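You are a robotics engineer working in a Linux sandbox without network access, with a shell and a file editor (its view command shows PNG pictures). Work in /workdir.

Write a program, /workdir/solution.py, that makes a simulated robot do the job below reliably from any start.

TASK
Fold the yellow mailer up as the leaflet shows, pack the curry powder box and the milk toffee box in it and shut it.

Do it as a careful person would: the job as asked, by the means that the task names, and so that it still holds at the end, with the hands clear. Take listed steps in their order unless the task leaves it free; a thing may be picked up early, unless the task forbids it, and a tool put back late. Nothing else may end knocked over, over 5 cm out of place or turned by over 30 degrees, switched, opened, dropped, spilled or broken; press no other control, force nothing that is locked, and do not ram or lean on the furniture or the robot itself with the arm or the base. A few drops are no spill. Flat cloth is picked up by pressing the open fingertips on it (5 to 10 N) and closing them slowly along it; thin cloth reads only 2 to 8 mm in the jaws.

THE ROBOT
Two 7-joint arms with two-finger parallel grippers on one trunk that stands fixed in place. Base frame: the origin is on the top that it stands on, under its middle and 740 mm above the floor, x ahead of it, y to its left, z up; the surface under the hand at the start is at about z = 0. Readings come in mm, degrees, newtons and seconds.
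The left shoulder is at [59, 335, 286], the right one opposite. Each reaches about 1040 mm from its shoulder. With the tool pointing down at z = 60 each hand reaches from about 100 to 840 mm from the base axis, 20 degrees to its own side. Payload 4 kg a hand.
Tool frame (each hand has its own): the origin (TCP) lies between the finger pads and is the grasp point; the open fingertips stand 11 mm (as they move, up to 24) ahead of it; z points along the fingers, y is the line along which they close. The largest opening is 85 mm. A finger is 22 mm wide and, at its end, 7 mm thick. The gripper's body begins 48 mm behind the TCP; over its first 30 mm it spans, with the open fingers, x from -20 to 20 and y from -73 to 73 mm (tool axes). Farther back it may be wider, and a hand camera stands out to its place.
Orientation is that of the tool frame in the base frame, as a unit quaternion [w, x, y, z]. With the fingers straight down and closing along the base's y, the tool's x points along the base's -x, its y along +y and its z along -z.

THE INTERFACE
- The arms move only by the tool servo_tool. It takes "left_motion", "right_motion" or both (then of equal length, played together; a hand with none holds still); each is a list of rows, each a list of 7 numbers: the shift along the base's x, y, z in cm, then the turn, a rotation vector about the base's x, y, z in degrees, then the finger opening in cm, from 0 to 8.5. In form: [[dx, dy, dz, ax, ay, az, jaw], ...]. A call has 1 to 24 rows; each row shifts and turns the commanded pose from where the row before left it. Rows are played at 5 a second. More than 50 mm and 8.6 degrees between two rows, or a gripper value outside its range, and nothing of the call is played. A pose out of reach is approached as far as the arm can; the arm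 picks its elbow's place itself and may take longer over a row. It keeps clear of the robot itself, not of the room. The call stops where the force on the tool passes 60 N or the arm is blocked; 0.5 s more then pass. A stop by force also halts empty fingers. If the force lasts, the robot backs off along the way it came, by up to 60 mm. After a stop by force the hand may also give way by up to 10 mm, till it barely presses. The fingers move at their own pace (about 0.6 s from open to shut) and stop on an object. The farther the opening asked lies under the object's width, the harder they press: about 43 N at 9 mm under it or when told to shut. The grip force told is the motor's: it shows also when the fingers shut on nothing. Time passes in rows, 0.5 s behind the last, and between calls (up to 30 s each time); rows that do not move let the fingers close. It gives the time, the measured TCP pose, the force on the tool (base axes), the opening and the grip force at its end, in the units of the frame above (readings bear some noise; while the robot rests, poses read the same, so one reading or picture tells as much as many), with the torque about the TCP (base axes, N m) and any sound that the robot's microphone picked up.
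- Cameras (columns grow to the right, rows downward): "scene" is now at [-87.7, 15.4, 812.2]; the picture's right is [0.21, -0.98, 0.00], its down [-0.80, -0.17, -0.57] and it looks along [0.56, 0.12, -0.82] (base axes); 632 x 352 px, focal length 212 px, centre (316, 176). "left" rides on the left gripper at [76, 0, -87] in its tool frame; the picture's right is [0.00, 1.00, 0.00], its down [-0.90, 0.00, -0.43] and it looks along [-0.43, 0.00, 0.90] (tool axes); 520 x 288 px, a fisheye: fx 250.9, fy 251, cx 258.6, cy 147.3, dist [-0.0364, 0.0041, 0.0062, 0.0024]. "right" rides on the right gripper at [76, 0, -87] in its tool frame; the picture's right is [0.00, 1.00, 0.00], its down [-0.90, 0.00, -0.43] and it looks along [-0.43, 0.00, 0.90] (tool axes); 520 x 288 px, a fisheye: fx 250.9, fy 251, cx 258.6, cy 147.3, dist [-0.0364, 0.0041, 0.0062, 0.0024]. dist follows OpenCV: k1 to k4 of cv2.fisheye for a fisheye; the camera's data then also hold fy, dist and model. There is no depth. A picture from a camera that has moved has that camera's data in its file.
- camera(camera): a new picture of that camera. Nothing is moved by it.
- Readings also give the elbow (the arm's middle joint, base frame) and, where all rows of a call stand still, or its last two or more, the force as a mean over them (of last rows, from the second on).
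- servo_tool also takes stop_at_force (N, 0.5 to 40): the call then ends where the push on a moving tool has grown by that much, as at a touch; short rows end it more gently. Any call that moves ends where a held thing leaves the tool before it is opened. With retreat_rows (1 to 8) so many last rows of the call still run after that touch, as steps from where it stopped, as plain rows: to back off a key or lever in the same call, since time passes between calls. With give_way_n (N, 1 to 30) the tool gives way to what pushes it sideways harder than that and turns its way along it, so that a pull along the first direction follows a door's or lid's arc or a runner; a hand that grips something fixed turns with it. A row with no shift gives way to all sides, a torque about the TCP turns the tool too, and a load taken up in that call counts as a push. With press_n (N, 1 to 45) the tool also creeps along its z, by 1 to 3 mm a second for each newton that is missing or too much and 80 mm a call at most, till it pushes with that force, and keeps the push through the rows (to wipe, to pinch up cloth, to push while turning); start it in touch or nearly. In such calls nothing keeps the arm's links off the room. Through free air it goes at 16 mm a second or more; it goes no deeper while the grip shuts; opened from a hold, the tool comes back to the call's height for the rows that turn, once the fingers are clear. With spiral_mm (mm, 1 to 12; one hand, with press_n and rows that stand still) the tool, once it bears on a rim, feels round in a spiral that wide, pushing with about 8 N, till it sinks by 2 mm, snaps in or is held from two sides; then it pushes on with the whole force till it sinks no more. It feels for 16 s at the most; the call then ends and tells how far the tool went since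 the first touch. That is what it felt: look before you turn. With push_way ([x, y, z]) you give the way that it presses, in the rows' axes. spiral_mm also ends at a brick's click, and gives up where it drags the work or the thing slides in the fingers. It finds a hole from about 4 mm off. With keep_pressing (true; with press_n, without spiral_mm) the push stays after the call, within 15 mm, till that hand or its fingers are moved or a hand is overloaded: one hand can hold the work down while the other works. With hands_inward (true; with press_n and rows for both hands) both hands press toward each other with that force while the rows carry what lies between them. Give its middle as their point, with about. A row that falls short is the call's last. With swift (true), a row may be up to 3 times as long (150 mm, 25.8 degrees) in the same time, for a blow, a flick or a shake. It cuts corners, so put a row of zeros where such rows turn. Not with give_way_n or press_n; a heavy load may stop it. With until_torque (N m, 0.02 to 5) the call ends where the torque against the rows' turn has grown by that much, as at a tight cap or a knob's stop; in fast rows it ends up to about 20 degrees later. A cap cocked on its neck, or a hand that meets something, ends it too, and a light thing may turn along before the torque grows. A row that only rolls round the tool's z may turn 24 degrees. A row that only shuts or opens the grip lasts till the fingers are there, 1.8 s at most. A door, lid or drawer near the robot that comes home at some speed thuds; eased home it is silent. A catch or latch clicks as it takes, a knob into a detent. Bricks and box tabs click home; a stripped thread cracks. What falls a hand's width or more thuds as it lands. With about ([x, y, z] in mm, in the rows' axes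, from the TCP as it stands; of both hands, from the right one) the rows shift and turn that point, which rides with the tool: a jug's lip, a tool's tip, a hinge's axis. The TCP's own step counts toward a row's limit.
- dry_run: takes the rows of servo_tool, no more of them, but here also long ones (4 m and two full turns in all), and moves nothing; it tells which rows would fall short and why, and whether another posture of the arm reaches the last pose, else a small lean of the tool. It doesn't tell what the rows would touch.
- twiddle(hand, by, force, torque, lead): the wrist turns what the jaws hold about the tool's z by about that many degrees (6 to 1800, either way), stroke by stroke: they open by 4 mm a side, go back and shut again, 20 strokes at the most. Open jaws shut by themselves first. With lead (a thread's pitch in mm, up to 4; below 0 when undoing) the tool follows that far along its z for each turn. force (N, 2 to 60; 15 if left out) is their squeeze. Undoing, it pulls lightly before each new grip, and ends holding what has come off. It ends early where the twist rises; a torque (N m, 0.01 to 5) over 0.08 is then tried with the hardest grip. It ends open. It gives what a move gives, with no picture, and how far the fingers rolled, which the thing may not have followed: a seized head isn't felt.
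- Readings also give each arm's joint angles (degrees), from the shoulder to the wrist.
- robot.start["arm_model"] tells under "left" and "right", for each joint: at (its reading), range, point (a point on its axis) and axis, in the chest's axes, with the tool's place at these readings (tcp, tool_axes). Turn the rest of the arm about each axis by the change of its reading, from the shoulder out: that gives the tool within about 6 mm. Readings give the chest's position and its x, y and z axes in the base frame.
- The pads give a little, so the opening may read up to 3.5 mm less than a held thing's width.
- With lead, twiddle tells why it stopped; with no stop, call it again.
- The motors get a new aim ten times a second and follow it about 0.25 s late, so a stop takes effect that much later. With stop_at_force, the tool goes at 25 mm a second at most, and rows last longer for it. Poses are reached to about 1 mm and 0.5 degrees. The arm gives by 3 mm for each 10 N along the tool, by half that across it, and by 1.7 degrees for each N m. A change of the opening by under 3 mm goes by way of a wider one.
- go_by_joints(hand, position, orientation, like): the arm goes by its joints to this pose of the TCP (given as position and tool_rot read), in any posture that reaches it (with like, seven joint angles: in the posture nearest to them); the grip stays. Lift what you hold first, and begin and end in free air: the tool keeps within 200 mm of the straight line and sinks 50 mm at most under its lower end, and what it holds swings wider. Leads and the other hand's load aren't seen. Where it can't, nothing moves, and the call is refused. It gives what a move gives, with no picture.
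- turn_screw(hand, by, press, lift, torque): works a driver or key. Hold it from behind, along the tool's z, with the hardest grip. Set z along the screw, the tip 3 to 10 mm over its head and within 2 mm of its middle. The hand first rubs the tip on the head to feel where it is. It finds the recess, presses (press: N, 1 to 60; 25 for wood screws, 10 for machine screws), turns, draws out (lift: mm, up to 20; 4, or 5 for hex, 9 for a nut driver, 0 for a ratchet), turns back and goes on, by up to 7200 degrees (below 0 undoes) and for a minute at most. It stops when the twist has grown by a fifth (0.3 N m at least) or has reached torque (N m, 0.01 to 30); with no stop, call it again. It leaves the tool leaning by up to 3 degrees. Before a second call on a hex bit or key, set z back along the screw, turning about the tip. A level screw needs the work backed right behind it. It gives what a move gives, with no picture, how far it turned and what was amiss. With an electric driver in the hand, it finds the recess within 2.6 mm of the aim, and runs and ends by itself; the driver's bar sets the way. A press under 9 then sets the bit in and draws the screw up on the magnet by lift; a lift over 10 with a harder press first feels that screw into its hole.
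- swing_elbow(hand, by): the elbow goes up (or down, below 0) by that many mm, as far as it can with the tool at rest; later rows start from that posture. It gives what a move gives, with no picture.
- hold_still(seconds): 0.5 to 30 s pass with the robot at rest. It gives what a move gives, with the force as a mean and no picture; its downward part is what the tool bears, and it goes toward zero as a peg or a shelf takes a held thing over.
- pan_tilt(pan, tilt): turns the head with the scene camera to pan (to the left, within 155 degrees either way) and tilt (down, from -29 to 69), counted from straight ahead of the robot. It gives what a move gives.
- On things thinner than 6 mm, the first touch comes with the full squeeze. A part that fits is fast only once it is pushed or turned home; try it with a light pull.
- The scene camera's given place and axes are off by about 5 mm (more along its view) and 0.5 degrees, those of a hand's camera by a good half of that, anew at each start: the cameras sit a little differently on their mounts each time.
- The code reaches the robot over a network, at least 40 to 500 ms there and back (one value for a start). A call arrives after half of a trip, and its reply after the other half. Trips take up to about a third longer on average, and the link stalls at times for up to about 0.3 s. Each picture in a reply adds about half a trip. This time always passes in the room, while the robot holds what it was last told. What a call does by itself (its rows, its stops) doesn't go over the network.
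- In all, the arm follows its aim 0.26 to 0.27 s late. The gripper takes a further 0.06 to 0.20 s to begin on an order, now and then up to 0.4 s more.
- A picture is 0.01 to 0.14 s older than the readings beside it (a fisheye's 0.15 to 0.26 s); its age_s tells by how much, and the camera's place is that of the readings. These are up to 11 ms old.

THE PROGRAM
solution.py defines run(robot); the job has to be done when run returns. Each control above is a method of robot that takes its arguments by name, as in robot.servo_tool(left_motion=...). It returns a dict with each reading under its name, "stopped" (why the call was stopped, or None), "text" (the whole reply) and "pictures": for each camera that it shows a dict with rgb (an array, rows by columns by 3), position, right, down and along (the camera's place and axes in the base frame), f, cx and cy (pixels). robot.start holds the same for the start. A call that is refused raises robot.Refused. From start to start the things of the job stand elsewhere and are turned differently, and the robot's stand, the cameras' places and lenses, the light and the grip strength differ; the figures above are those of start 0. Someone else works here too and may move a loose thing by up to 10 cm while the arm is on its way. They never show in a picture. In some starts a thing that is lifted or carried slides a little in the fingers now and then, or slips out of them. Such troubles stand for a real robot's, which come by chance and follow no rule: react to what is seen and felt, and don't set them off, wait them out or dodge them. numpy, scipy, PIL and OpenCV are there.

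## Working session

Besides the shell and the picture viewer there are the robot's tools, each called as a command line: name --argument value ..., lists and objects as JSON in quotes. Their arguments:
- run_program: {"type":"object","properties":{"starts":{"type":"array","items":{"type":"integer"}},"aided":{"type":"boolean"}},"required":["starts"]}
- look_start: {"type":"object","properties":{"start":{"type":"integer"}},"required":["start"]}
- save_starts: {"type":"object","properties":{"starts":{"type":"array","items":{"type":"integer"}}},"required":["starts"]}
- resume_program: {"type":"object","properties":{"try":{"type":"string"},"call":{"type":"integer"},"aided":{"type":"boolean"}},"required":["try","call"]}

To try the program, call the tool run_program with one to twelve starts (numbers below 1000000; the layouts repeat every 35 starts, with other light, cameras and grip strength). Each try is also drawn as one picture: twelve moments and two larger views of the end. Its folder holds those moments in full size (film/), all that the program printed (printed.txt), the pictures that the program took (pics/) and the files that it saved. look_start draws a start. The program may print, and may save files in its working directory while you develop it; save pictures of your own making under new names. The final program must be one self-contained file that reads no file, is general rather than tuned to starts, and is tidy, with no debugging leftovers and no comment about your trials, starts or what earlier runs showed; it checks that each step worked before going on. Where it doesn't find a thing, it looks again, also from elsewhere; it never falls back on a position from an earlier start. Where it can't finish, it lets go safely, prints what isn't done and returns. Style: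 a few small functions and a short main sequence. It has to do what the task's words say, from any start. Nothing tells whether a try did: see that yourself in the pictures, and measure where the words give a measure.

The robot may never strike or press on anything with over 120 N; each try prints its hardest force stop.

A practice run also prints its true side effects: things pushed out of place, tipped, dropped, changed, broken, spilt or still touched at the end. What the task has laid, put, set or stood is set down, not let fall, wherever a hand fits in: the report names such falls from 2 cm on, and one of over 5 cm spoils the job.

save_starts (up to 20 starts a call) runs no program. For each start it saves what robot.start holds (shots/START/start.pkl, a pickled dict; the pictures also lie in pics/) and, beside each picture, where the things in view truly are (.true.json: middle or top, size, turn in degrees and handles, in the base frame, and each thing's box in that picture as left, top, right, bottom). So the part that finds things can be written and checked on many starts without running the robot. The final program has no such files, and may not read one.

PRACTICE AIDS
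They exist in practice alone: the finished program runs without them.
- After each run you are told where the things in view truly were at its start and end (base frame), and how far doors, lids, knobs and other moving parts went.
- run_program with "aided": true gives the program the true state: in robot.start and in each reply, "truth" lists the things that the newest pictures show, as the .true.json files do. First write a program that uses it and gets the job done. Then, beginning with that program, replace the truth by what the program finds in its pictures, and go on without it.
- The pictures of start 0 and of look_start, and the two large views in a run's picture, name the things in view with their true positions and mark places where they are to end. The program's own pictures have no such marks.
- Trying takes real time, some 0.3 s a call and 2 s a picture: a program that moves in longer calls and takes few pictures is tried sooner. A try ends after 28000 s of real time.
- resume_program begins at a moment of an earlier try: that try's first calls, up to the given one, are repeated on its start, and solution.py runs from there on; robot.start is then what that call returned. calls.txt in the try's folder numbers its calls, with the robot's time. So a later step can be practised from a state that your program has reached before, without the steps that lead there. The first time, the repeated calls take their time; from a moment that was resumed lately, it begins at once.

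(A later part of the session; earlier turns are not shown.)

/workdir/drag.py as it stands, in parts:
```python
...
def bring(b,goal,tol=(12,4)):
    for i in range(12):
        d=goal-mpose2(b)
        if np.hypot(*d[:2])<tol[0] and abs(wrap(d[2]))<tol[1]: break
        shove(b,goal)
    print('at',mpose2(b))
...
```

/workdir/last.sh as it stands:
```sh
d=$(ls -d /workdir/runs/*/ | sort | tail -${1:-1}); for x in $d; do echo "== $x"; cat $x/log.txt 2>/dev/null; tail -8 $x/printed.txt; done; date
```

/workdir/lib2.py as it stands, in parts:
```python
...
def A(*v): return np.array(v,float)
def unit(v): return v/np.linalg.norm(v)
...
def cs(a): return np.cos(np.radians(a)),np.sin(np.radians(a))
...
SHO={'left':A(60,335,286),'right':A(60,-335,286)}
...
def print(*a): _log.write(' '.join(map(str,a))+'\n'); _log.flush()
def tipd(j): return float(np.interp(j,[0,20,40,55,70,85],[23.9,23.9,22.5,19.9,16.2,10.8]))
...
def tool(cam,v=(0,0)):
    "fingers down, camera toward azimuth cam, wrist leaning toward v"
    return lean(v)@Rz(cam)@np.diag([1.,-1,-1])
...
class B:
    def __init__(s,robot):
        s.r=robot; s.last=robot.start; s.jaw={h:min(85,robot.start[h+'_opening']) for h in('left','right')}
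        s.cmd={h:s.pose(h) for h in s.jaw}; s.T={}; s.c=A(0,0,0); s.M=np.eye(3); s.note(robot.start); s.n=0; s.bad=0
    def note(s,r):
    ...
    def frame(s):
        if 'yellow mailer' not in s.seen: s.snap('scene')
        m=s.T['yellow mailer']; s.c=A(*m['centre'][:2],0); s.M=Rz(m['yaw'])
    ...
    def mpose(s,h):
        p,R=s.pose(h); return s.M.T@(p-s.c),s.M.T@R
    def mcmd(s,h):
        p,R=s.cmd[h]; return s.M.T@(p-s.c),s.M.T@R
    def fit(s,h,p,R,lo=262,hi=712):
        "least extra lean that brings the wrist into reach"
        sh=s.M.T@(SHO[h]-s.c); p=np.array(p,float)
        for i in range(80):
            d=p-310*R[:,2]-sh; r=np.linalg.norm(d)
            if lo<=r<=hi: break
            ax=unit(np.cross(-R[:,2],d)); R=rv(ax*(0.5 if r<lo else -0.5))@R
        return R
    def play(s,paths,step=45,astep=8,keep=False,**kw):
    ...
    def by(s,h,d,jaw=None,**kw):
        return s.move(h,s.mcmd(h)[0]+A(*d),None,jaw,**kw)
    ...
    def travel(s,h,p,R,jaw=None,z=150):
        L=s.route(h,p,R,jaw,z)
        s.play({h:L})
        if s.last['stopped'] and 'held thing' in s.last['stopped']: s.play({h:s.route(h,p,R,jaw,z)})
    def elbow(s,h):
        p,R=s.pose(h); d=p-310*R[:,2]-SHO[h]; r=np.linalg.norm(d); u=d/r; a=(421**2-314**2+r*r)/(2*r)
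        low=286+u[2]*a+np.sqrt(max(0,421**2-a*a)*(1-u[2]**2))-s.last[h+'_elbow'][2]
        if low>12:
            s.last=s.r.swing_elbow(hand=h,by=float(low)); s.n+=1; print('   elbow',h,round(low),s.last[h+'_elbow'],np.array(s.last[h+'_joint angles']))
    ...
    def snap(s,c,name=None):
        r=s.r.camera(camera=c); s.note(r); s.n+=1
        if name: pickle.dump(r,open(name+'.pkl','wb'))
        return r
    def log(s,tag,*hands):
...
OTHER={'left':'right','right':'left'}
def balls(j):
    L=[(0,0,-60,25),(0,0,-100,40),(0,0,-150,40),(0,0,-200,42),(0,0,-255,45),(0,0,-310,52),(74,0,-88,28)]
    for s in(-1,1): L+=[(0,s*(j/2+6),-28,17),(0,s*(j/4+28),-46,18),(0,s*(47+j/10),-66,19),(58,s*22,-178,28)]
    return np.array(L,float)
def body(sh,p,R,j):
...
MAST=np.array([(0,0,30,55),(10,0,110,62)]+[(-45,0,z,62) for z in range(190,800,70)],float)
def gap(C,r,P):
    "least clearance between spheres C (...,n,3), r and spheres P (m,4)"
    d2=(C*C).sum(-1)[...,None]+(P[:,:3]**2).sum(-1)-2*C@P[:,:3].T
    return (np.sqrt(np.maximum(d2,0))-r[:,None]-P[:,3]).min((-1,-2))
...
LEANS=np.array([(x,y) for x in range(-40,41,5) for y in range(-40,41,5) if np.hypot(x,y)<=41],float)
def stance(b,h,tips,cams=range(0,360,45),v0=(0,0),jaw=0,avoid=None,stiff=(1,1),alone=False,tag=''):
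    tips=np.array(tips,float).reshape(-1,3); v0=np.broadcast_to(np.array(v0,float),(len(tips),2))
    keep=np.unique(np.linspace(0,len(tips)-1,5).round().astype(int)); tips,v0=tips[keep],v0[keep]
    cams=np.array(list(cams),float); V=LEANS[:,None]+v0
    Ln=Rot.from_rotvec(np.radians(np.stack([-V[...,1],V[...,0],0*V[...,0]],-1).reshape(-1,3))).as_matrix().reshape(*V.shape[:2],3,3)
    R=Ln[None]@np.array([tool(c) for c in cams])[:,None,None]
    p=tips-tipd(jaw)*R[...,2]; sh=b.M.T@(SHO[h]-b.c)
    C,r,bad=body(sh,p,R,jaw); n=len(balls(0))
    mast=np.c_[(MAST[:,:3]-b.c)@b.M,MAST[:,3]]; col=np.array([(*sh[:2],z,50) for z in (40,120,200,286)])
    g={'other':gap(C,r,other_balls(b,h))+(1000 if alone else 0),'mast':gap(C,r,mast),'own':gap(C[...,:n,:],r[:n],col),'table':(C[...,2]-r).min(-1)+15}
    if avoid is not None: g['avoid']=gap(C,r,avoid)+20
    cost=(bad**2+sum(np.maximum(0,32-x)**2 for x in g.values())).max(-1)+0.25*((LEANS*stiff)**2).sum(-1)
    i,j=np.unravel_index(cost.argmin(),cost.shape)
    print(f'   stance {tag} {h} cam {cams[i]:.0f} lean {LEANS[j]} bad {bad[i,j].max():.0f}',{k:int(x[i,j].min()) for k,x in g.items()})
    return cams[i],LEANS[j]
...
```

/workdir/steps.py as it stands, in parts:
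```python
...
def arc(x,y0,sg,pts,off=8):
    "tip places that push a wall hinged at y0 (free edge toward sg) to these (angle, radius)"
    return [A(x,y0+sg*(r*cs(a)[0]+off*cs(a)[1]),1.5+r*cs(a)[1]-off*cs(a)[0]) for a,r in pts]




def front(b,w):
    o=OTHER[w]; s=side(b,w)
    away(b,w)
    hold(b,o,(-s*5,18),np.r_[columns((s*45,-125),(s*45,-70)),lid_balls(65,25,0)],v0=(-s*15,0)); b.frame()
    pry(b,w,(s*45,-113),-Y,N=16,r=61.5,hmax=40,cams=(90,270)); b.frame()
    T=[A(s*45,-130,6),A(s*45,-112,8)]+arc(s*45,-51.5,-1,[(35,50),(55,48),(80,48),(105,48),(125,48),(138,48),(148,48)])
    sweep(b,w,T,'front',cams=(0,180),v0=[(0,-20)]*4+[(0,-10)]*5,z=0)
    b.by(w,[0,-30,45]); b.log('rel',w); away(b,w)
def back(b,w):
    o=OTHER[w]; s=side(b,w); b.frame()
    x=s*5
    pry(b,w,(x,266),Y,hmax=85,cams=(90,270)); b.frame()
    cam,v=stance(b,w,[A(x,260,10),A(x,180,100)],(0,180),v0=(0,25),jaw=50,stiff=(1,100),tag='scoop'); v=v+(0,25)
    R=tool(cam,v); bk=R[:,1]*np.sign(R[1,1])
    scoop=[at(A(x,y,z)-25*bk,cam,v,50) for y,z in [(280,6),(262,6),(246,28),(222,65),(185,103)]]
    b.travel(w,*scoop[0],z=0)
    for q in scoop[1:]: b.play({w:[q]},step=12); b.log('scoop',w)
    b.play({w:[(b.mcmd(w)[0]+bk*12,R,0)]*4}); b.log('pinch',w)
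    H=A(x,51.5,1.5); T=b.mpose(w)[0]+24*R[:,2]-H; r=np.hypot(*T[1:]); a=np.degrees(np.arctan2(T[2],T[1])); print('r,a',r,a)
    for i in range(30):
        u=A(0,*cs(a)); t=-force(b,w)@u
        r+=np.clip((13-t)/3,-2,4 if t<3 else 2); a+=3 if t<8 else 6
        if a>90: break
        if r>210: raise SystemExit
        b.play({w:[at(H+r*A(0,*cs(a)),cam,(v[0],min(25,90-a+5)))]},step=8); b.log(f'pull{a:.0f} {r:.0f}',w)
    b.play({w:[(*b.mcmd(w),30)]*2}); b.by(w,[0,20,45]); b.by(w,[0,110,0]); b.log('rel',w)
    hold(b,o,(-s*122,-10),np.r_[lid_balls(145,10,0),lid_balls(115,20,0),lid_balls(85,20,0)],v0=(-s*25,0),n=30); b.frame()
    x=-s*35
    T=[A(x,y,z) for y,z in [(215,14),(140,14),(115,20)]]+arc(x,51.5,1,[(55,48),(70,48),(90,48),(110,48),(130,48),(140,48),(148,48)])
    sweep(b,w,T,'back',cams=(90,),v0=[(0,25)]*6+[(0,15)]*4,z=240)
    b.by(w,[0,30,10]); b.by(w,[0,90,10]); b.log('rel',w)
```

```bash
cd /workdir; python3 - <<'E'
s=open('lib2.py').read()
i=s.index("def stance(")
s=s[:i]+'''class Stroke:
    def __init__(s,tips,v0=(0,0),cams=range(0,360,45),jaw=0,stiff=(1,1),avoid=None,tag=''):
        s.tips=np.array(tips,float).reshape(-1,3); s.v0=np.broadcast_to(np.array(v0,float),(len(s.tips),2))
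        s.cams=np.array(list(cams),float); s.jaw=jaw; s.stiff=A(*stiff); s.avoid=avoid; s.tag=tag
    def pose(s,T,v0=None): return at(T,s.cam,s.v+(s.v0[0] if v0 is None else v0),s.jaw)
    def poses(s): return [s.pose(T,v) for T,v in zip(s.tips,s.v0)]
def stance(b,h,k,others):
    keep=np.unique(np.linspace(0,len(k.tips)-1,5).round().astype(int)); tips,v0=k.tips[keep],k.v0[keep]
    LE=LEANS[((LEANS*k.stiff)**2).sum(-1)<45**2]; V=LE[:,None]+v0
    Ln=Rot.from_rotvec(np.radians(np.stack([-V[...,1],V[...,0],0*V[...,0]],-1).reshape(-1,3))).as_matrix().reshape(*V.shape[:2],3,3)
    R=Ln[None]@np.array([tool(c) for c in k.cams])[:,None,None]
    p=tips-tipd(k.jaw)*R[...,2]; sh=b.M.T@(SHO[h]-b.c)
    C,r,bad=body(sh,p,R,k.jaw); n=len(balls(0))
    loc=lambda P: np.c_[(P[:,:3]-b.c)@b.M,P[:,3]]; col=np.array([(*sh[:2],z,50) for z in (40,120,200,286)])
    g={'other':gap(C,r,others),'room':gap(C,r,loc(np.r_[MAST,b.room])),'own':gap(C[...,:n,:],r[:n],col),'table':(C[...,2]-r).min(-1)+15}
    if k.avoid is not None: g['card']=gap(C[...,:n,:],r[:n],k.avoid)+25
    cost=(bad**2+sum(np.maximum(0,32-x)**2 for x in g.values())).max(-1)+0.25*((LE*k.stiff)**2).sum(-1)
    i,j=np.unravel_index(cost.argmin(),cost.shape); k.cam,k.v,k.cost=k.cams[i],LE[j],cost[i,j]
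    k.balls=np.concatenate([np.c_[c,r] for c in C[i,j]])
    k.txt=f'   st {k.tag} {h[0]} cam {k.cam:.0f} lean {k.v} bad {bad[i,j].max():.0f} '+' '.join(f'{a}={int(x[i,j].min())}' for a,x in g.items() if x[i,j].min()<40)
    k.worst=min(min(x[i,j].min() for a,x in g.items() if a!='card'),12-bad[i,j].max())
def arrange(b,w,hold,strokes,quiet=False):
    o=OTHER[w]; so=b.M.T@(SHO[o]-b.c); t=hold.tips[0]; d=unit(so-t)*[1,1,0]
    oth=np.array([(*(t+(d*0.35+Z)*z),40) for z in range(90,330,60)]+[(*so,60)])
    for k in strokes: stance(b,w,k,oth)
    stance(b,o,hold,np.concatenate([k.balls for k in strokes]))
    for k in strokes: stance(b,w,k,hold.balls)
    if not quiet:
        for k in [hold]+strokes: print(k.txt)
        if min(k.worst for k in [hold]+strokes)<0: print('NO ROOM'); raise SystemExit
    return max(k.cost for k in [hold]+strokes)
def at(T,cam,v=(0,0),jaw=0):
    R=tool(cam,v); return np.array(T,float)-tipd(jaw)*R[:,2],R,jaw
def tip(b,h,T,cam,v=(0,0),jaw=0):
    T=np.array(T,float); R=tool(cam,v); R=b.fit(h,T-tipd(jaw)*R[:,2],R)
    return T-tipd(jaw)*R[:,2],R,jaw
def touch(b,h,depth=35):
    return b.by(h,[0,0,-depth],stop_at_force=3,step=5)['stopped']
def force(b,h): return b.M.T@np.array(b.last[h+'_ft_force'])
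def hold(b,h,k,n=32,z=150):
    b.travel(h,*k.pose(k.tips[0]+Z*14),z=z); touch(b,h)
    for f in (0.5,1): b.play({h:[(*b.mcmd(h),None)]*5},press_n=n*f,push_way=-Z,keep_pressing=True)
    b.log('hold',h)
def begin(b,w,H,strokes,n=32,z=150):
    "plan, put the worker over its start and the holder down"
    o=OTHER[w]; b.frame(); arrange(b,w,H,strokes); home(b,o,z); k=strokes[0]
    p,R,j=k.pose(k.tips[0]); p=A(*p[:2],max(p[2],90)); b.travel(w,p,b.fit(w,p,R),j,z=z); hold(b,o,H,n,z); b.frame()
def home(b,h,z=150):
    p,R=b.mcmd(h); sh=b.M.T@(SHO[h]-b.c); d=(sh-p)*[1,1,0]; r=np.linalg.norm(d)
    q=A(*p[:2],max(z,p[2])); e=q+d/r*np.clip(r-330,0,220)
    b.play({h:[(q,b.fit(h,q,R),None),(e,b.fit(h,e,R),None)]})
def half(R,n): return 11*abs(R[:,0]@n)+7*abs(R[:,1]@n)
def prier(edge,n,cams=range(0,360,90),avoid=None,up=45):
    edge=A(*edge,0); k=Stroke([edge+n*18,edge-n*8+Z*up],cams=cams,stiff=(100,100),avoid=avoid,tag='pry'); k.edge,k.n=edge,n; return k
def pry(b,h,k,N=12,r=None,hmax=70):
    n=k.n; p,R,_=k.pose(k.edge); p=p+n*(half(R,n)+7)
    b.travel(h,p+Z*8,R,0,z=0); touch(b,h,14); b.by(h,Z*np.clip((force(b,h)[2]-4)/4,-1.2,2)); b.log('touch',h)
    z0=b.mpose(h)[0][2]
    b.by(h,-n*6,step=3)
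    for i in range(8):
        f=force(b,h)@n-0.4*force(b,h)[2]
        if f>N-2: break
        b.by(h,-n*min(3.5,(N-f)/2.4))
    b.log('edge',h); a=0
    for i in range(24):
        c,s=cs(a); u=n*c+Z*s; f=force(b,h); up=b.mpose(h)[0][2]-z0
        if up>hmax: break
        if f@u<3: b.log('LOST',h,OTHER[h]); raise SystemExit
        b.by(h,(Z*c-n*s)*6-u*np.clip((N-f@u)/3,-2,3)*(i>0)); f=force(b,h)
        a=np.degrees(np.arctan2(f[2],f@n))+8 if up>2 else 6
        if r: a=np.degrees(np.arcsin((b.mpose(h)[0][2]-z0+3)/r))
    b.log('pry',h); b.by(h,n*25+Z*8); b.log('rel',h)
def sweep(b,h,k,step=10,each=1,z=0):
    L=k.poses(); b.travel(h,*L[0],z=z)
    for i in range(1,len(L),each): b.play({h:L[i:i+each]},step=step); b.log(k.tag,h)
def lid_balls(bk=83,l=0,t=0):
    P=[]
    d=lambda a:A(0,cs(a)[0],cs(a)[1]); o=A(0,51.5,0)+61*d(bk)
    for u in (0,25,50,75,100):
        w={0:77,25:115,50:130,75:130,100:77}[u]
        P+=[o+u*d(bk+l)+X*x for x in np.linspace(-w,w,9)]
    for u in (27,54): P+=[o+100*d(bk+l)+u*d(bk+l+t)+X*x for x in np.linspace(-70,70,6)]
    return np.c_[P,[2]*len(P)]
def wall_balls(sg,a=83,w=133): return np.array([(x,sg*(51.5+r*cs(a)[0]),r*cs(a)[1],2) for x in np.linspace(-w,w,14) for r in (35,60)])
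'''
s=s.replace("s.n=0; s.bad=0","s.n=0; s.bad=0; s.room=np.array([(x,46+sg*97*(1-z/265)-sg*10,z-10,10) for x in range(330,740,40) for z in range(65,266,40) for sg in(-1,1)],float)")
open('lib2.py','w').write(s)
s=open('steps.py').read()
s=s[:s.index('def front(')]
s+='''
def front(b,w):
    x=0
    H=Stroke([0,22,3],v0=(0,10),tag='hold')
    P=prier((x,-113),-Y,cams=(90,270)); P.edge[0]=P.tips[:,0]=25
    S=Stroke([A(25,-130,6),A(25,-112,8)]+arc(25,-51.5,-1,[(35,50),(55,48),(80,48),(105,48),(125,48),(138,48),(148,48),(156,48)]),v0=[(0,-20)]*4+[(0,-10)]*6,cams=(0,180),stiff=(1,3),tag='front')
    H.tips[0,0]=-10
    begin(b,w,H,[P,S]); pry(b,w,P,N=16,r=61.5,hmax=40); b.frame()
    sweep(b,w,S,each=2); b.by(w,[0,-30,45]); b.log('rel',w)
def back(b,w):
    x=0
    H=Stroke([0,8,3],avoid=np.r_[lid_balls(65,25),wall_balls(-1)],v0=(0,-10),tag='hold')
    P=prier((x,266),Y,cams=(90,270),up=85)
    S=Stroke([A(x,y-23,z+10) for y,z in [(280,6),(262,6),(246,28),(222,65),(185,103)]],v0=(0,25),cams=(0,180),jaw=50,stiff=(2,100),tag='scoop')
    U=Stroke([A(x,170,120),A(x,55,185)],v0=[(0,25),(0,10)],cams=(0,180),tag='pull')
    begin(b,w,H,[P,S,U]); pry(b,w,P,hmax=85); b.frame()
    sweep(b,w,S,step=12,each=2); R=b.mcmd(w)[1]
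    b.play({w:[(b.mcmd(w)[0]+A(0,11,-5),R,0)]*4}); b.log('pinch',w)
    O=A(x,51.5,1.5); T=b.mpose(w)[0]+24*R[:,2]-O; r=np.hypot(*T[1:]); a=np.degrees(np.arctan2(T[2],T[1]))
    for i in range(30):
        u=A(0,*cs(a)); t=-force(b,w)@u
        r+=np.clip((13-t)/3,-2,4 if t<3 else 2); a+=3 if t<8 else 6
        if a>90: break
        if r>210: raise SystemExit
        b.play({w:[at(O+r*A(0,*cs(a)),S.cam,(S.v[0],min(25,90-a+5)))]},step=8); b.log(f'pull{a:.0f} {r:.0f}',w)
    b.play({w:[(*b.mcmd(w),30)]*2}); b.by(w,[0,20,45]); b.by(w,[0,110,0]); b.log('rel',w)
def back2(b,w,s):
    H=Stroke([s*122,-10,3],avoid=np.r_[lid_balls(145,10),lid_balls(115,20),lid_balls(85,20),wall_balls(-1)],v0=(s*25,0),tag='hold')
    x=s*35
    S=Stroke([A(x,y,z) for y,z in [(215,14),(140,14),(115,20)]]+arc(x,51.5,1,[(55,48),(70,48),(90,48),(110,48),(130,48),(140,48),(148,48),(156,48)]),v0=[(0,25)]*6+[(0,15)]*5,cams=(90,0,180),stiff=(1,3),tag='back')
    b.frame(); arrange(b,w,H,[S]); hold(b,OTHER[w],H,z=100); b.frame()
    sweep(b,w,S); b.by(w,[0,30,10]); b.by(w,[0,90,10]); b.log('rel',w)
'''
open('steps.py','w').write(s)
E
grep -n "" runs/021_start12/calls.txt | sed -n 12,16p; cat lib2.py drag.py steps.py > solution.py; cat >> solution.py <<'E'
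def run(robot):
    b=B(robot); b.snap('scene'); bring(b,A(380,410,160)); b.snap('scene'); b.frame(); b.log('STATION'); b.elbow('left'); b.elbow('right')
    front(b,'left'); b.log('FRONT'); back(b,'right'); b.log('PULLED'); back2(b,'right',-1)
E
```

```text
12:12 25.2 s servo_tool
13:13 29.2 s servo_tool
14:14 30.1 s servo_tool
15:15 33.8 s servo_tool
16:16 34.7 s servo_tool
```

resume_program --try "021_start12" --call 14 --aided true

```text
start 12: the program ran to its end; ended at 235 s after 123 calls; force stops 0; side effects: parcel left side is still touched; picture: runs/031_start12/film.png
truly, at the start (base frame, mm): yellow mailer middle [466.0, 427.0, 2.0], turned -174.0 degrees; curry powder box middle [843.0, 416.0, 9.0], turned 21.0 degrees; yellow mailer inside top [466.0, 423.0, 3.0], turned -174.0 degrees; milk toffee box middle [213.0, 219.0, 9.0], turned -95.0 degrees; leaflet middle [530.0, 46.0, 133.0], turned 180.0 degrees; yellow mailer front wall middle [457.0, 509.0, 2.0], turned to 0.0 degrees (shut 90.0, open 0.0); yellow mailer right front ear middle [350.0, 496.0, 2.0], turned to -0.0 degrees (shut 90.0, open 0.0); yellow mailer right outer wall middle [348.0, 414.0, 2.0], turned to -0.0 degrees (shut 90.0, open 0.0); yellow mailer right wall top middle [314.0, 411.0, 2.0], turned to -0.0 degrees (shut 90.0, open 0.0); yellow mailer back wall middle [475.0, 346.0, 2.0], turned to -0.0 degrees (shut 90.0, open 0.0); yellow mailer right back ear middle [368.0, 336.0, 2.0], turned to 0.0 degrees (shut 90.0, open 0.0); yellow mailer right inner wall middle [281.0, 407.0, 2.0], turned to -0.0 degrees (shut 90.0, open 0.0); yellow mailer left front ear middle [564.0, 519.0, 2.0], turned to -0.0 degrees (shut 90.0, open 0.0);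 yellow mailer left outer wall middle [584.0, 440.0, 2.0], turned to -0.0 degrees (shut 90.0, open 0.0); yellow mailer left back ear middle [581.0, 359.0, 2.0], turned to 0.0 degrees (shut 90.0, open 0.0); yellow mailer left wall top middle [618.0, 444.0, 2.0], turned to -0.0 degrees (shut 90.0, open 0.0)
truly, at the end (base frame, mm): yellow mailer middle [383.0, 412.0, 2.0], turned 162.0 degrees; curry powder box middle [843.0, 416.0, 9.0], turned 21.0 degrees; yellow mailer inside top [382.0, 409.0, 3.0], turned 162.0 degrees; milk toffee box middle [199.0, -60.0, 9.0], turned -95.0 degrees; yellow mailer left outer wall middle [496.0, 375.0, 1.0], turned to 0.0 degrees (shut 90.0, open 0.0); yellow mailer left wall top middle [528.0, 364.0, 1.0], turned to 0.9 degrees (shut 90.0, open 0.0); yellow mailer left front ear middle [505.0, 437.0, 29.0], turned to -6.0 degrees (shut 90.0, open 0.0); yellow mailer lid middle [333.0, 261.0, 23.0], turned to 7.9 degrees (shut 90.0, open 0.0); yellow mailer left inner wall middle [560.0, 354.0, 2.0], turned to 0.1 degrees (shut 90.0, open 0.0); yellow mailer left lid wing middle [427.0, 229.0, 23.0], turned to 0.3 degrees (shut 90.0, open 0.0); yellow mailer back wall middle [358.0, 335.0, 6.0], turned to 7.7 degrees (shut 90.0, open 0.0); yellow mailer left back ear middle [460.0, 303.0, 6.0], turned to 0.3 degrees (shut 90.0, open 0.0); yellow mailer tuck flap middle [310.0, 191.0, 44.0], turned to 0.6 degrees (shut 90.0, open 0.0); yellow mailer front wall middle [402.0, 469.0, 31.0], turned to 74.3 degrees (shut 90.0, open 0.0); yellow mailer right lid wing middle [239.0, 292.0, 24.0], turned to 0.0 degrees (shut 90.0, open 0.0); yellow mailer right back ear middle [256.0, 370.0, 6.0], turned to 0.2 degrees (shut 90.0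, open 0.0)
truly, parts that move: yellow mailer front wall turns from 90 (shut) to 0 (open) degrees: 0 at the start, 0 to 144.1 on the way, 74.3 at the end; yellow mailer right front ear turns from 90 (shut) to 0 (open) degrees: -0 at the start, -18.6 to 0.1 on the way, -6 at the end; yellow mailer right outer wall turns from 90 (shut) to 0 (open) degrees: -0 at the start, -0.1 to 0.1 on the way, 0.1 at the end; yellow mailer right wall top turns from 90 (shut) to 0 (open) degrees: -0 at the start, -0.3 to 0.2 on the way, -0.3 at the end; yellow mailer back wall turns from 90 (shut) to 0 (open) degrees: -0 at the start, -0.1 to 77.9 on the way, 7.7 at the end; yellow mailer right back ear turns from 90 (shut) to 0 (open) degrees: 0 at the start, 0 to 0.2 on the way, 0.2 at the end; yellow mailer right inner wall turns from 90 (shut) to 0 (open) degrees: -0 at the start, -0 to 0.4 on the way, 0.3 at the end; yellow mailer left front ear turns from 90 (shut) to 0 (open) degrees: -0 at the start, -18.6 to 0.1 on the way, -6 at the end
```

```bash
cd /workdir; ./last.sh | cut -c1-140 | head -80
```

```text
== /workdir/runs/031_start12/
stroke [ 401.  405. -170.] -> [ 380.  410. -200.] {'left': (array([474., 509.]), array([511., 431.])), 'right': (array([479., 221.]), array(
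  6   43.3 stroke     L[511.8 433.5  26.7] f[-2.8  4.6 13.2] j0.0 g26 R[272.4 205.5  24. ] f[ 5.5  0.4 11.8] j0.1 g29 |  | m[434. 437.   2.]
stroke [ 434.  437. -136.] -> [ 404.5  422.2 -171. ] {'left': (array([436., 564.]), array([510., 497.])), 'right': (array([400., 321.]), arr
 12   56.0 stroke     L[509.4 500.3  26.7] f[-5.4  4.1 13.5] j0.0 g26 R[254.4 364.5  26.8] f[ 6.5 -2.1 13. ] j0.1 g26 |  | m[427. 421.   2.]
stroke [ 426.  421. -156.] -> [ 389.4  412.2 -191. ] {'left': (array([472., 540.]), array([512., 443.])), 'right': (array([467., 292.]), arr
 18   69.6 stroke     L[512.  446.   26.6] f[-2.9  4.9 13.6] j0.0 g26 R[271.9 279.3  26.5] f[ 7.1  0.8 14. ] j0.1 g26 |  | m[402. 390.   2.]
stroke [402. 390. 171.] -> [380. 410. 160.] {'left': (array([520., 462.]), array([502., 456.])), 'right': (array([334., 249.]), array([252.,
 24   78.7 stroke     L[507.1 456.9  26.5] f[ 2.8  0.6 12.1] j0.0 g26 R[257.9 310.2  26.7] f[ 5.5 -3.8 13.7] j0.1 g26 |  | m[381. 408.   2.]
at [379. 408. 161.]
 26   79.8 STATION    |  | m[0. 0. 2.] yaw161
   st hold r cam 135 lean [-5.  5.] bad 0 other=34
   st pry l cam 90 lean [0. 0.] bad 0 other=34
   st front l cam 180 lean [20.  0.] bad 0 other=25
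 33  100.1 hold       R[-6.3 28.5 28. ] f[ 1.2 12.7 31.7] j0.1 g26 |  | m[-0.9 -3.5  2. ] yaw161
 36  103.5 touch      L[  29.8 -129.9   24.1] f[ 0.1 -0.7  0.6] j0.0 g29 |  | m[0. 0. 2.] yaw161
 41  108.3 edge       L[  30.9 -122.7   24.4] f[  1.8 -16.6  -0.7] j0.0 g26 |  | m[0. 0. 2.] yaw161
 48  114.7 pry        L[  30.7 -106.2   66.5] f[  3.7 -14.9   9.3] j0.0 g26 | F=44 | m[0. 0. 2.] yaw162
 49  115.6 rel        L[  32.  -121.4   69.3] f[-0.9 -0.5  0.2] j0.0 g29 | F=17 | m[0. 0. 2.] yaw162
 51  122.8 front      L[  33.8 -117.    49.4] f[  2.7 -15.8   8.9] j0.0 g29 | F=39 | m[ 0.3 -1.   2. ] yaw162
 52  124.6 front      L[ 33.  -72.2  69.6] f[ 0.2 -2.7 -1.8] j0.0 g29 | F=86 | m[ 0.3 -1.   2. ] yaw162
 53  126.3 front      L[ 33.4 -36.5  68.7] f[-0.4 -3.8  0.6] j0.0 g29 | F=122 | m[ 0.3 -1.   2. ] yaw162
 54  127.6 front      L[ 33.  -24.   60.2] f[ 0.1 -6.3  4.3] j0.0 g29 | F=139 rfe=-7 lfe=-7 | m[ 0.3 -1.   2. ] yaw162
 55  128.5 front      L[ 33.1 -20.9  56.2] f[ 2.1 -8.  11.2] j0.0 g29 | F=144 rfe=-19 lfe=-19 | m[ 0.3 -1.   2. ] yaw162
 56  129.8 rel        L[ 33.3 -44.9  96.1] f[ 0.2  0.3 -0.2] j0.0 g29 | F=75 rfe=-6 lfe=-6 | m[ 0.3 -1.   2. ] yaw162
 56  129.8 FRONT      | F=75 rfe=-6 lfe=-6 | m[ 0.3 -1.   2. ] yaw162
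   st hold l cam 270 lean [ 0. -5.] bad 0 other=36
   st pry r cam 270 lean [0. 0.] bad 0 room=2
   st scoop r cam 0 lean [10.  0.] bad 0 room=25
   st pull r cam 0 lean [0. 5.] bad 0 other=33
 63  148.4 hold       L[-1.5  2.4 28.5] f[ 2.4  2.1 30.7] j0.0 g26 | F=74 lfe=-6 rfe=-6 | m[-0.3  1.   2. ] yaw162
 66  152.1 touch      R[ -0.5 284.3  24. ] f[ 0.5 -0.2  0.9] j0.1 g29 | F=74 lfe=-6 rfe=-6 | m[0. 0. 2.] yaw162
 70  155.9 edge       R[ -0.2 277.4  24.1] f[ 0.1 14.1 10. ] j0.1 g26 | F=74 lfe=-6 rfe=-6 | m[0. 0. 2.] yaw162
 86  170.5 pry        R[ -0.9 247.2 112.7] f[ 0.3 10.1  5.3] j0.1 g26 | Tk=11 F=74 lfe=-6 rfe=-6 Lid=32 | m[-0.3 -2.2  2. ] yaw162
 87  171.6 rel        R[ -0.1 267.6 119.6] f[ 0.8  0.2 -0.4] j0.1 g29 | F=74 Tk=1 lfe=-6 rfe=-6 Lid=8 | m[-0.3 -2.2  2. ] yaw162
 89  177.0 scoop      R[  4.4 231.7  56.6] f[0.6 2.2 0.2] j51.0 g1 | Tk=1 F=74 Lid=17 B=2 lfe=-6 rfe=-6 | m[0. 0. 2.] yaw162
 90  179.5 scoop      R[  3.5 170.3 131. ] f[0.  1.2 0.8] j51.0 g1 | Tk=5 F=74 Lid=34 B=17 lfe=-6 rfe=-6 | m[0. 0. 2.] yaw162
 91  181.0 pinch      R[  3.  181.1 125.8] f[0.3 0.2 0.4] j3.4 g30 | Tk=11 F=74 Lid=36 B=17 lfe=-6 rfe=-6 | m[0. 0. 2.] yaw162
 92  182.1 pull44 162 R[  3.  177.1 133.1] f[-2.2 -1.6 -3.4] j3.4 g31 | Tk=10 F=74 Lid=32 B=24 lfe=-6 rfe=-6 | m[0. 0. 2.] yaw162
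 93  183.4 pull47 164 R[  2.9 172.6 139.1] f[-1.9 -2.  -3.2] j3.4 g31 | Tk=8 F=74 Lid=29 B=28 lfe=-6 rfe=-6 | m[0. 0. 2.] yaw162
 94  184.5 pull50 166 R[  3.  168.  144.7] f[-1.2 -2.8 -5. ] j3.4 g31 | Tk=7 F=74 B=33 Lid=26 lfe=-6 rfe=-6 | m[0. 0. 2.] yaw162
 95  185.6 pull53 168 R[  3.2 162.1 151.3] f[-2.9 -4.1 -6.9] j3.4 g31 | Tk=6 F=74 B=38 Lid=21 lfe=-6 rfe=-6 | m[-0.3  1.   2. ] yaw162
 96  186.8 pull56 169 R[  3.  156.5 156.2] f[-2.4 -5.6 -8.9] j3.4 g31 | Tk=4 F=74 B=42 Lid=19 lfe=-6 rfe=-6 | m[-0.3  1.   2. ] yaw162
 97  188.1 pull62 170 R[  2.7 143.4 164.8] f[-3.5 -3.5 -9.9] j3.4 g31 | Tk=-1 F=74 B=49 Lid=18 lfe=-6 rfe=-6 | m[-0.3  1.   2. ] yaw162
 98  189.5 pull68 171 R[  2.8 127.9 173.1] f[-2.7 -1.3 -7.7] j3.4 g31 | Tk=-6 F=74 B=56 Lid=16 lfe=-6 rfe=-6 | m[-0.3  1.   2. ] yaw162
 99  190.6 pull71 173 R[  2.7 121.1 176.5] f[ -3.7  -2.9 -13.4] j3.4 g31 | Tk=-7 F=74 B=61 Lid=13 lfe=-6 rfe=-6 | m[-0.3  1.   2. ] yaw162
100  192.0 pull77 173 R[  2.4 101.2 183.2] f[ -4.5  -1.3 -12.6] j3.3 g31 | Tk=-7 F=74 B=68 Lid=12 lfe=-6 rfe=-6 | m[-0.3  1.   2. ] yaw162
101  193.3 pull83 173 R[  2.4  81.2 187.5] f[ -3.7   1.2 -10.6] j3.3 g31 | Tk=-7 B=74 F=74 Lid=12 lfe=-6 rfe=-6 | m[-0.3  1.   2. ] yaw162
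   >> right hand out of reach, approached as far as the arm can: row 3 (row 3: joint 4 at its end (1 is at the shoulder); short by 5.0 mm an
102  194.6 pull89 174 R[  2.6  66.4 189.2] f[-4.8  1.3 -8.3] j3.3 g30 | Tk=-7 B=78 F=74 Lid=13 lfe=-6 rfe=-6 | m[-0.3  1.   2. ] yaw162
105  200.3 rel        R[  3.3 188.8 242.6] f[ 0.6 -1.2  0.2] j30.0 g0 | F=74 B=32 Tk=1 lfe=-6 rfe=-6 Lid=14 | m[-0.3  1.   2. ] yaw162
105  200.3 PULLED     | F=74 B=32 Tk=1 lfe=-6 rfe=-6 Lid=14 | m[-0.3  1.   2. ] yaw162
   st hold l cam 135 lean [30.  5.] bad 0 other=14 card=15
   st back r cam 0 lean [25.  0.] bad 9 other=21 room=15
110  214.8 hold       L[-120.    -7.    26.2] f[ 8.4  2.9 31.3] j0.0 g26 | lt=1 lfe=-6 Tk=1 F=74 B=32 Lid=14 rfe=-6 | m[-1.  -0.3  2. ] yaw1
112  220.5 back       R[-27.2 151.4  32.9] f[-0.4 -0.1  1.2] j0.0 g29 | Lid=6 lt=1 lfe=-6 Tk=1 F=74 | m[0. 0. 2.] yaw162
113  222.6 back       R[-25.8 126.4  37.9] f[-0.2 -0.4  1.3] j0.0 g29 | lt=1 Lid=8 lfe=-6 B=7 Tk=1 F=74 | m[0. 0. 2.] yaw162
114  224.1 back       R[-26.   97.9  54.7] f[-0.1 -0.3 -0.5] j0.0 g29 | lt=1 lfe=-6 B=8 Lid=8 F=74 Tk=1 | m[0. 0. 2.] yaw162
115  225.2 back       R[-25.2  86.7  62.7] f[-0.6  0.1  0. ] j0.0 g29 | lt=1 lfe=-6 B=8 Lid=8 F=74 Tk=1 | m[0. 0. 2.] yaw162
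116  226.3 back       R[-26.2  71.5  68.3] f[-0.1 -0.4  0.3] j0.0 g29 | lt=1 lfe=-6 B=8 Lid=8 F=74 Tk=1 | m[0. 0. 2.] yaw162
117  227.7 back       R[-26.1  50.6  69.2] f[ 0.2  0.6 -0.3] j0.0 g29 | lt=1 lfe=-6 B=8 F=74 Lid=8 | m[0. 0. 2.] yaw162
118  228.8 back       R[-25.   36.1  61.8] f[ 0.5 -0.5  0.6] j0.0 g29 | lt=1 lfe=-6 B=8 F=74 Lid=8 rfe=-6 | m[0. 0. 2.] yaw162
119  229.7 back       R[-25.4  29.   58.1] f[ 0.1 -0.1  0.6] j0.0 g29 | lt=1 lfe=-6 B=8 F=74 Lid=8 rfe=-6 | m[0. 0. 2.] yaw162
120  230.6 back       R[-25.5  23.4  52.5] f[-0.9 -0.3  0.3] j0.0 g29 | lt=1 lfe=-6 B=8 F=74 Lid=8 rfe=-6 | m[0. 0. 2.] yaw162
121  231.5 back       R[-26.   18.8  48.2] f[0.2 0.4 0.2] j0.0 g29 | lt=1 lfe=-6 B=8 F=74 Lid=8 rfe=-6 | m[0. 0. 2.] yaw162
123  234.6 rel        R[-27.2 139.   68.5] f[ 0.2 -0.3 -0.1] j0.0 g28 | lt=1 lfe=-6 Lid=8 B=8 Tk=1 F=74 | m[0. 0. 2.] yaw162
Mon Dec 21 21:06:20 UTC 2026
```

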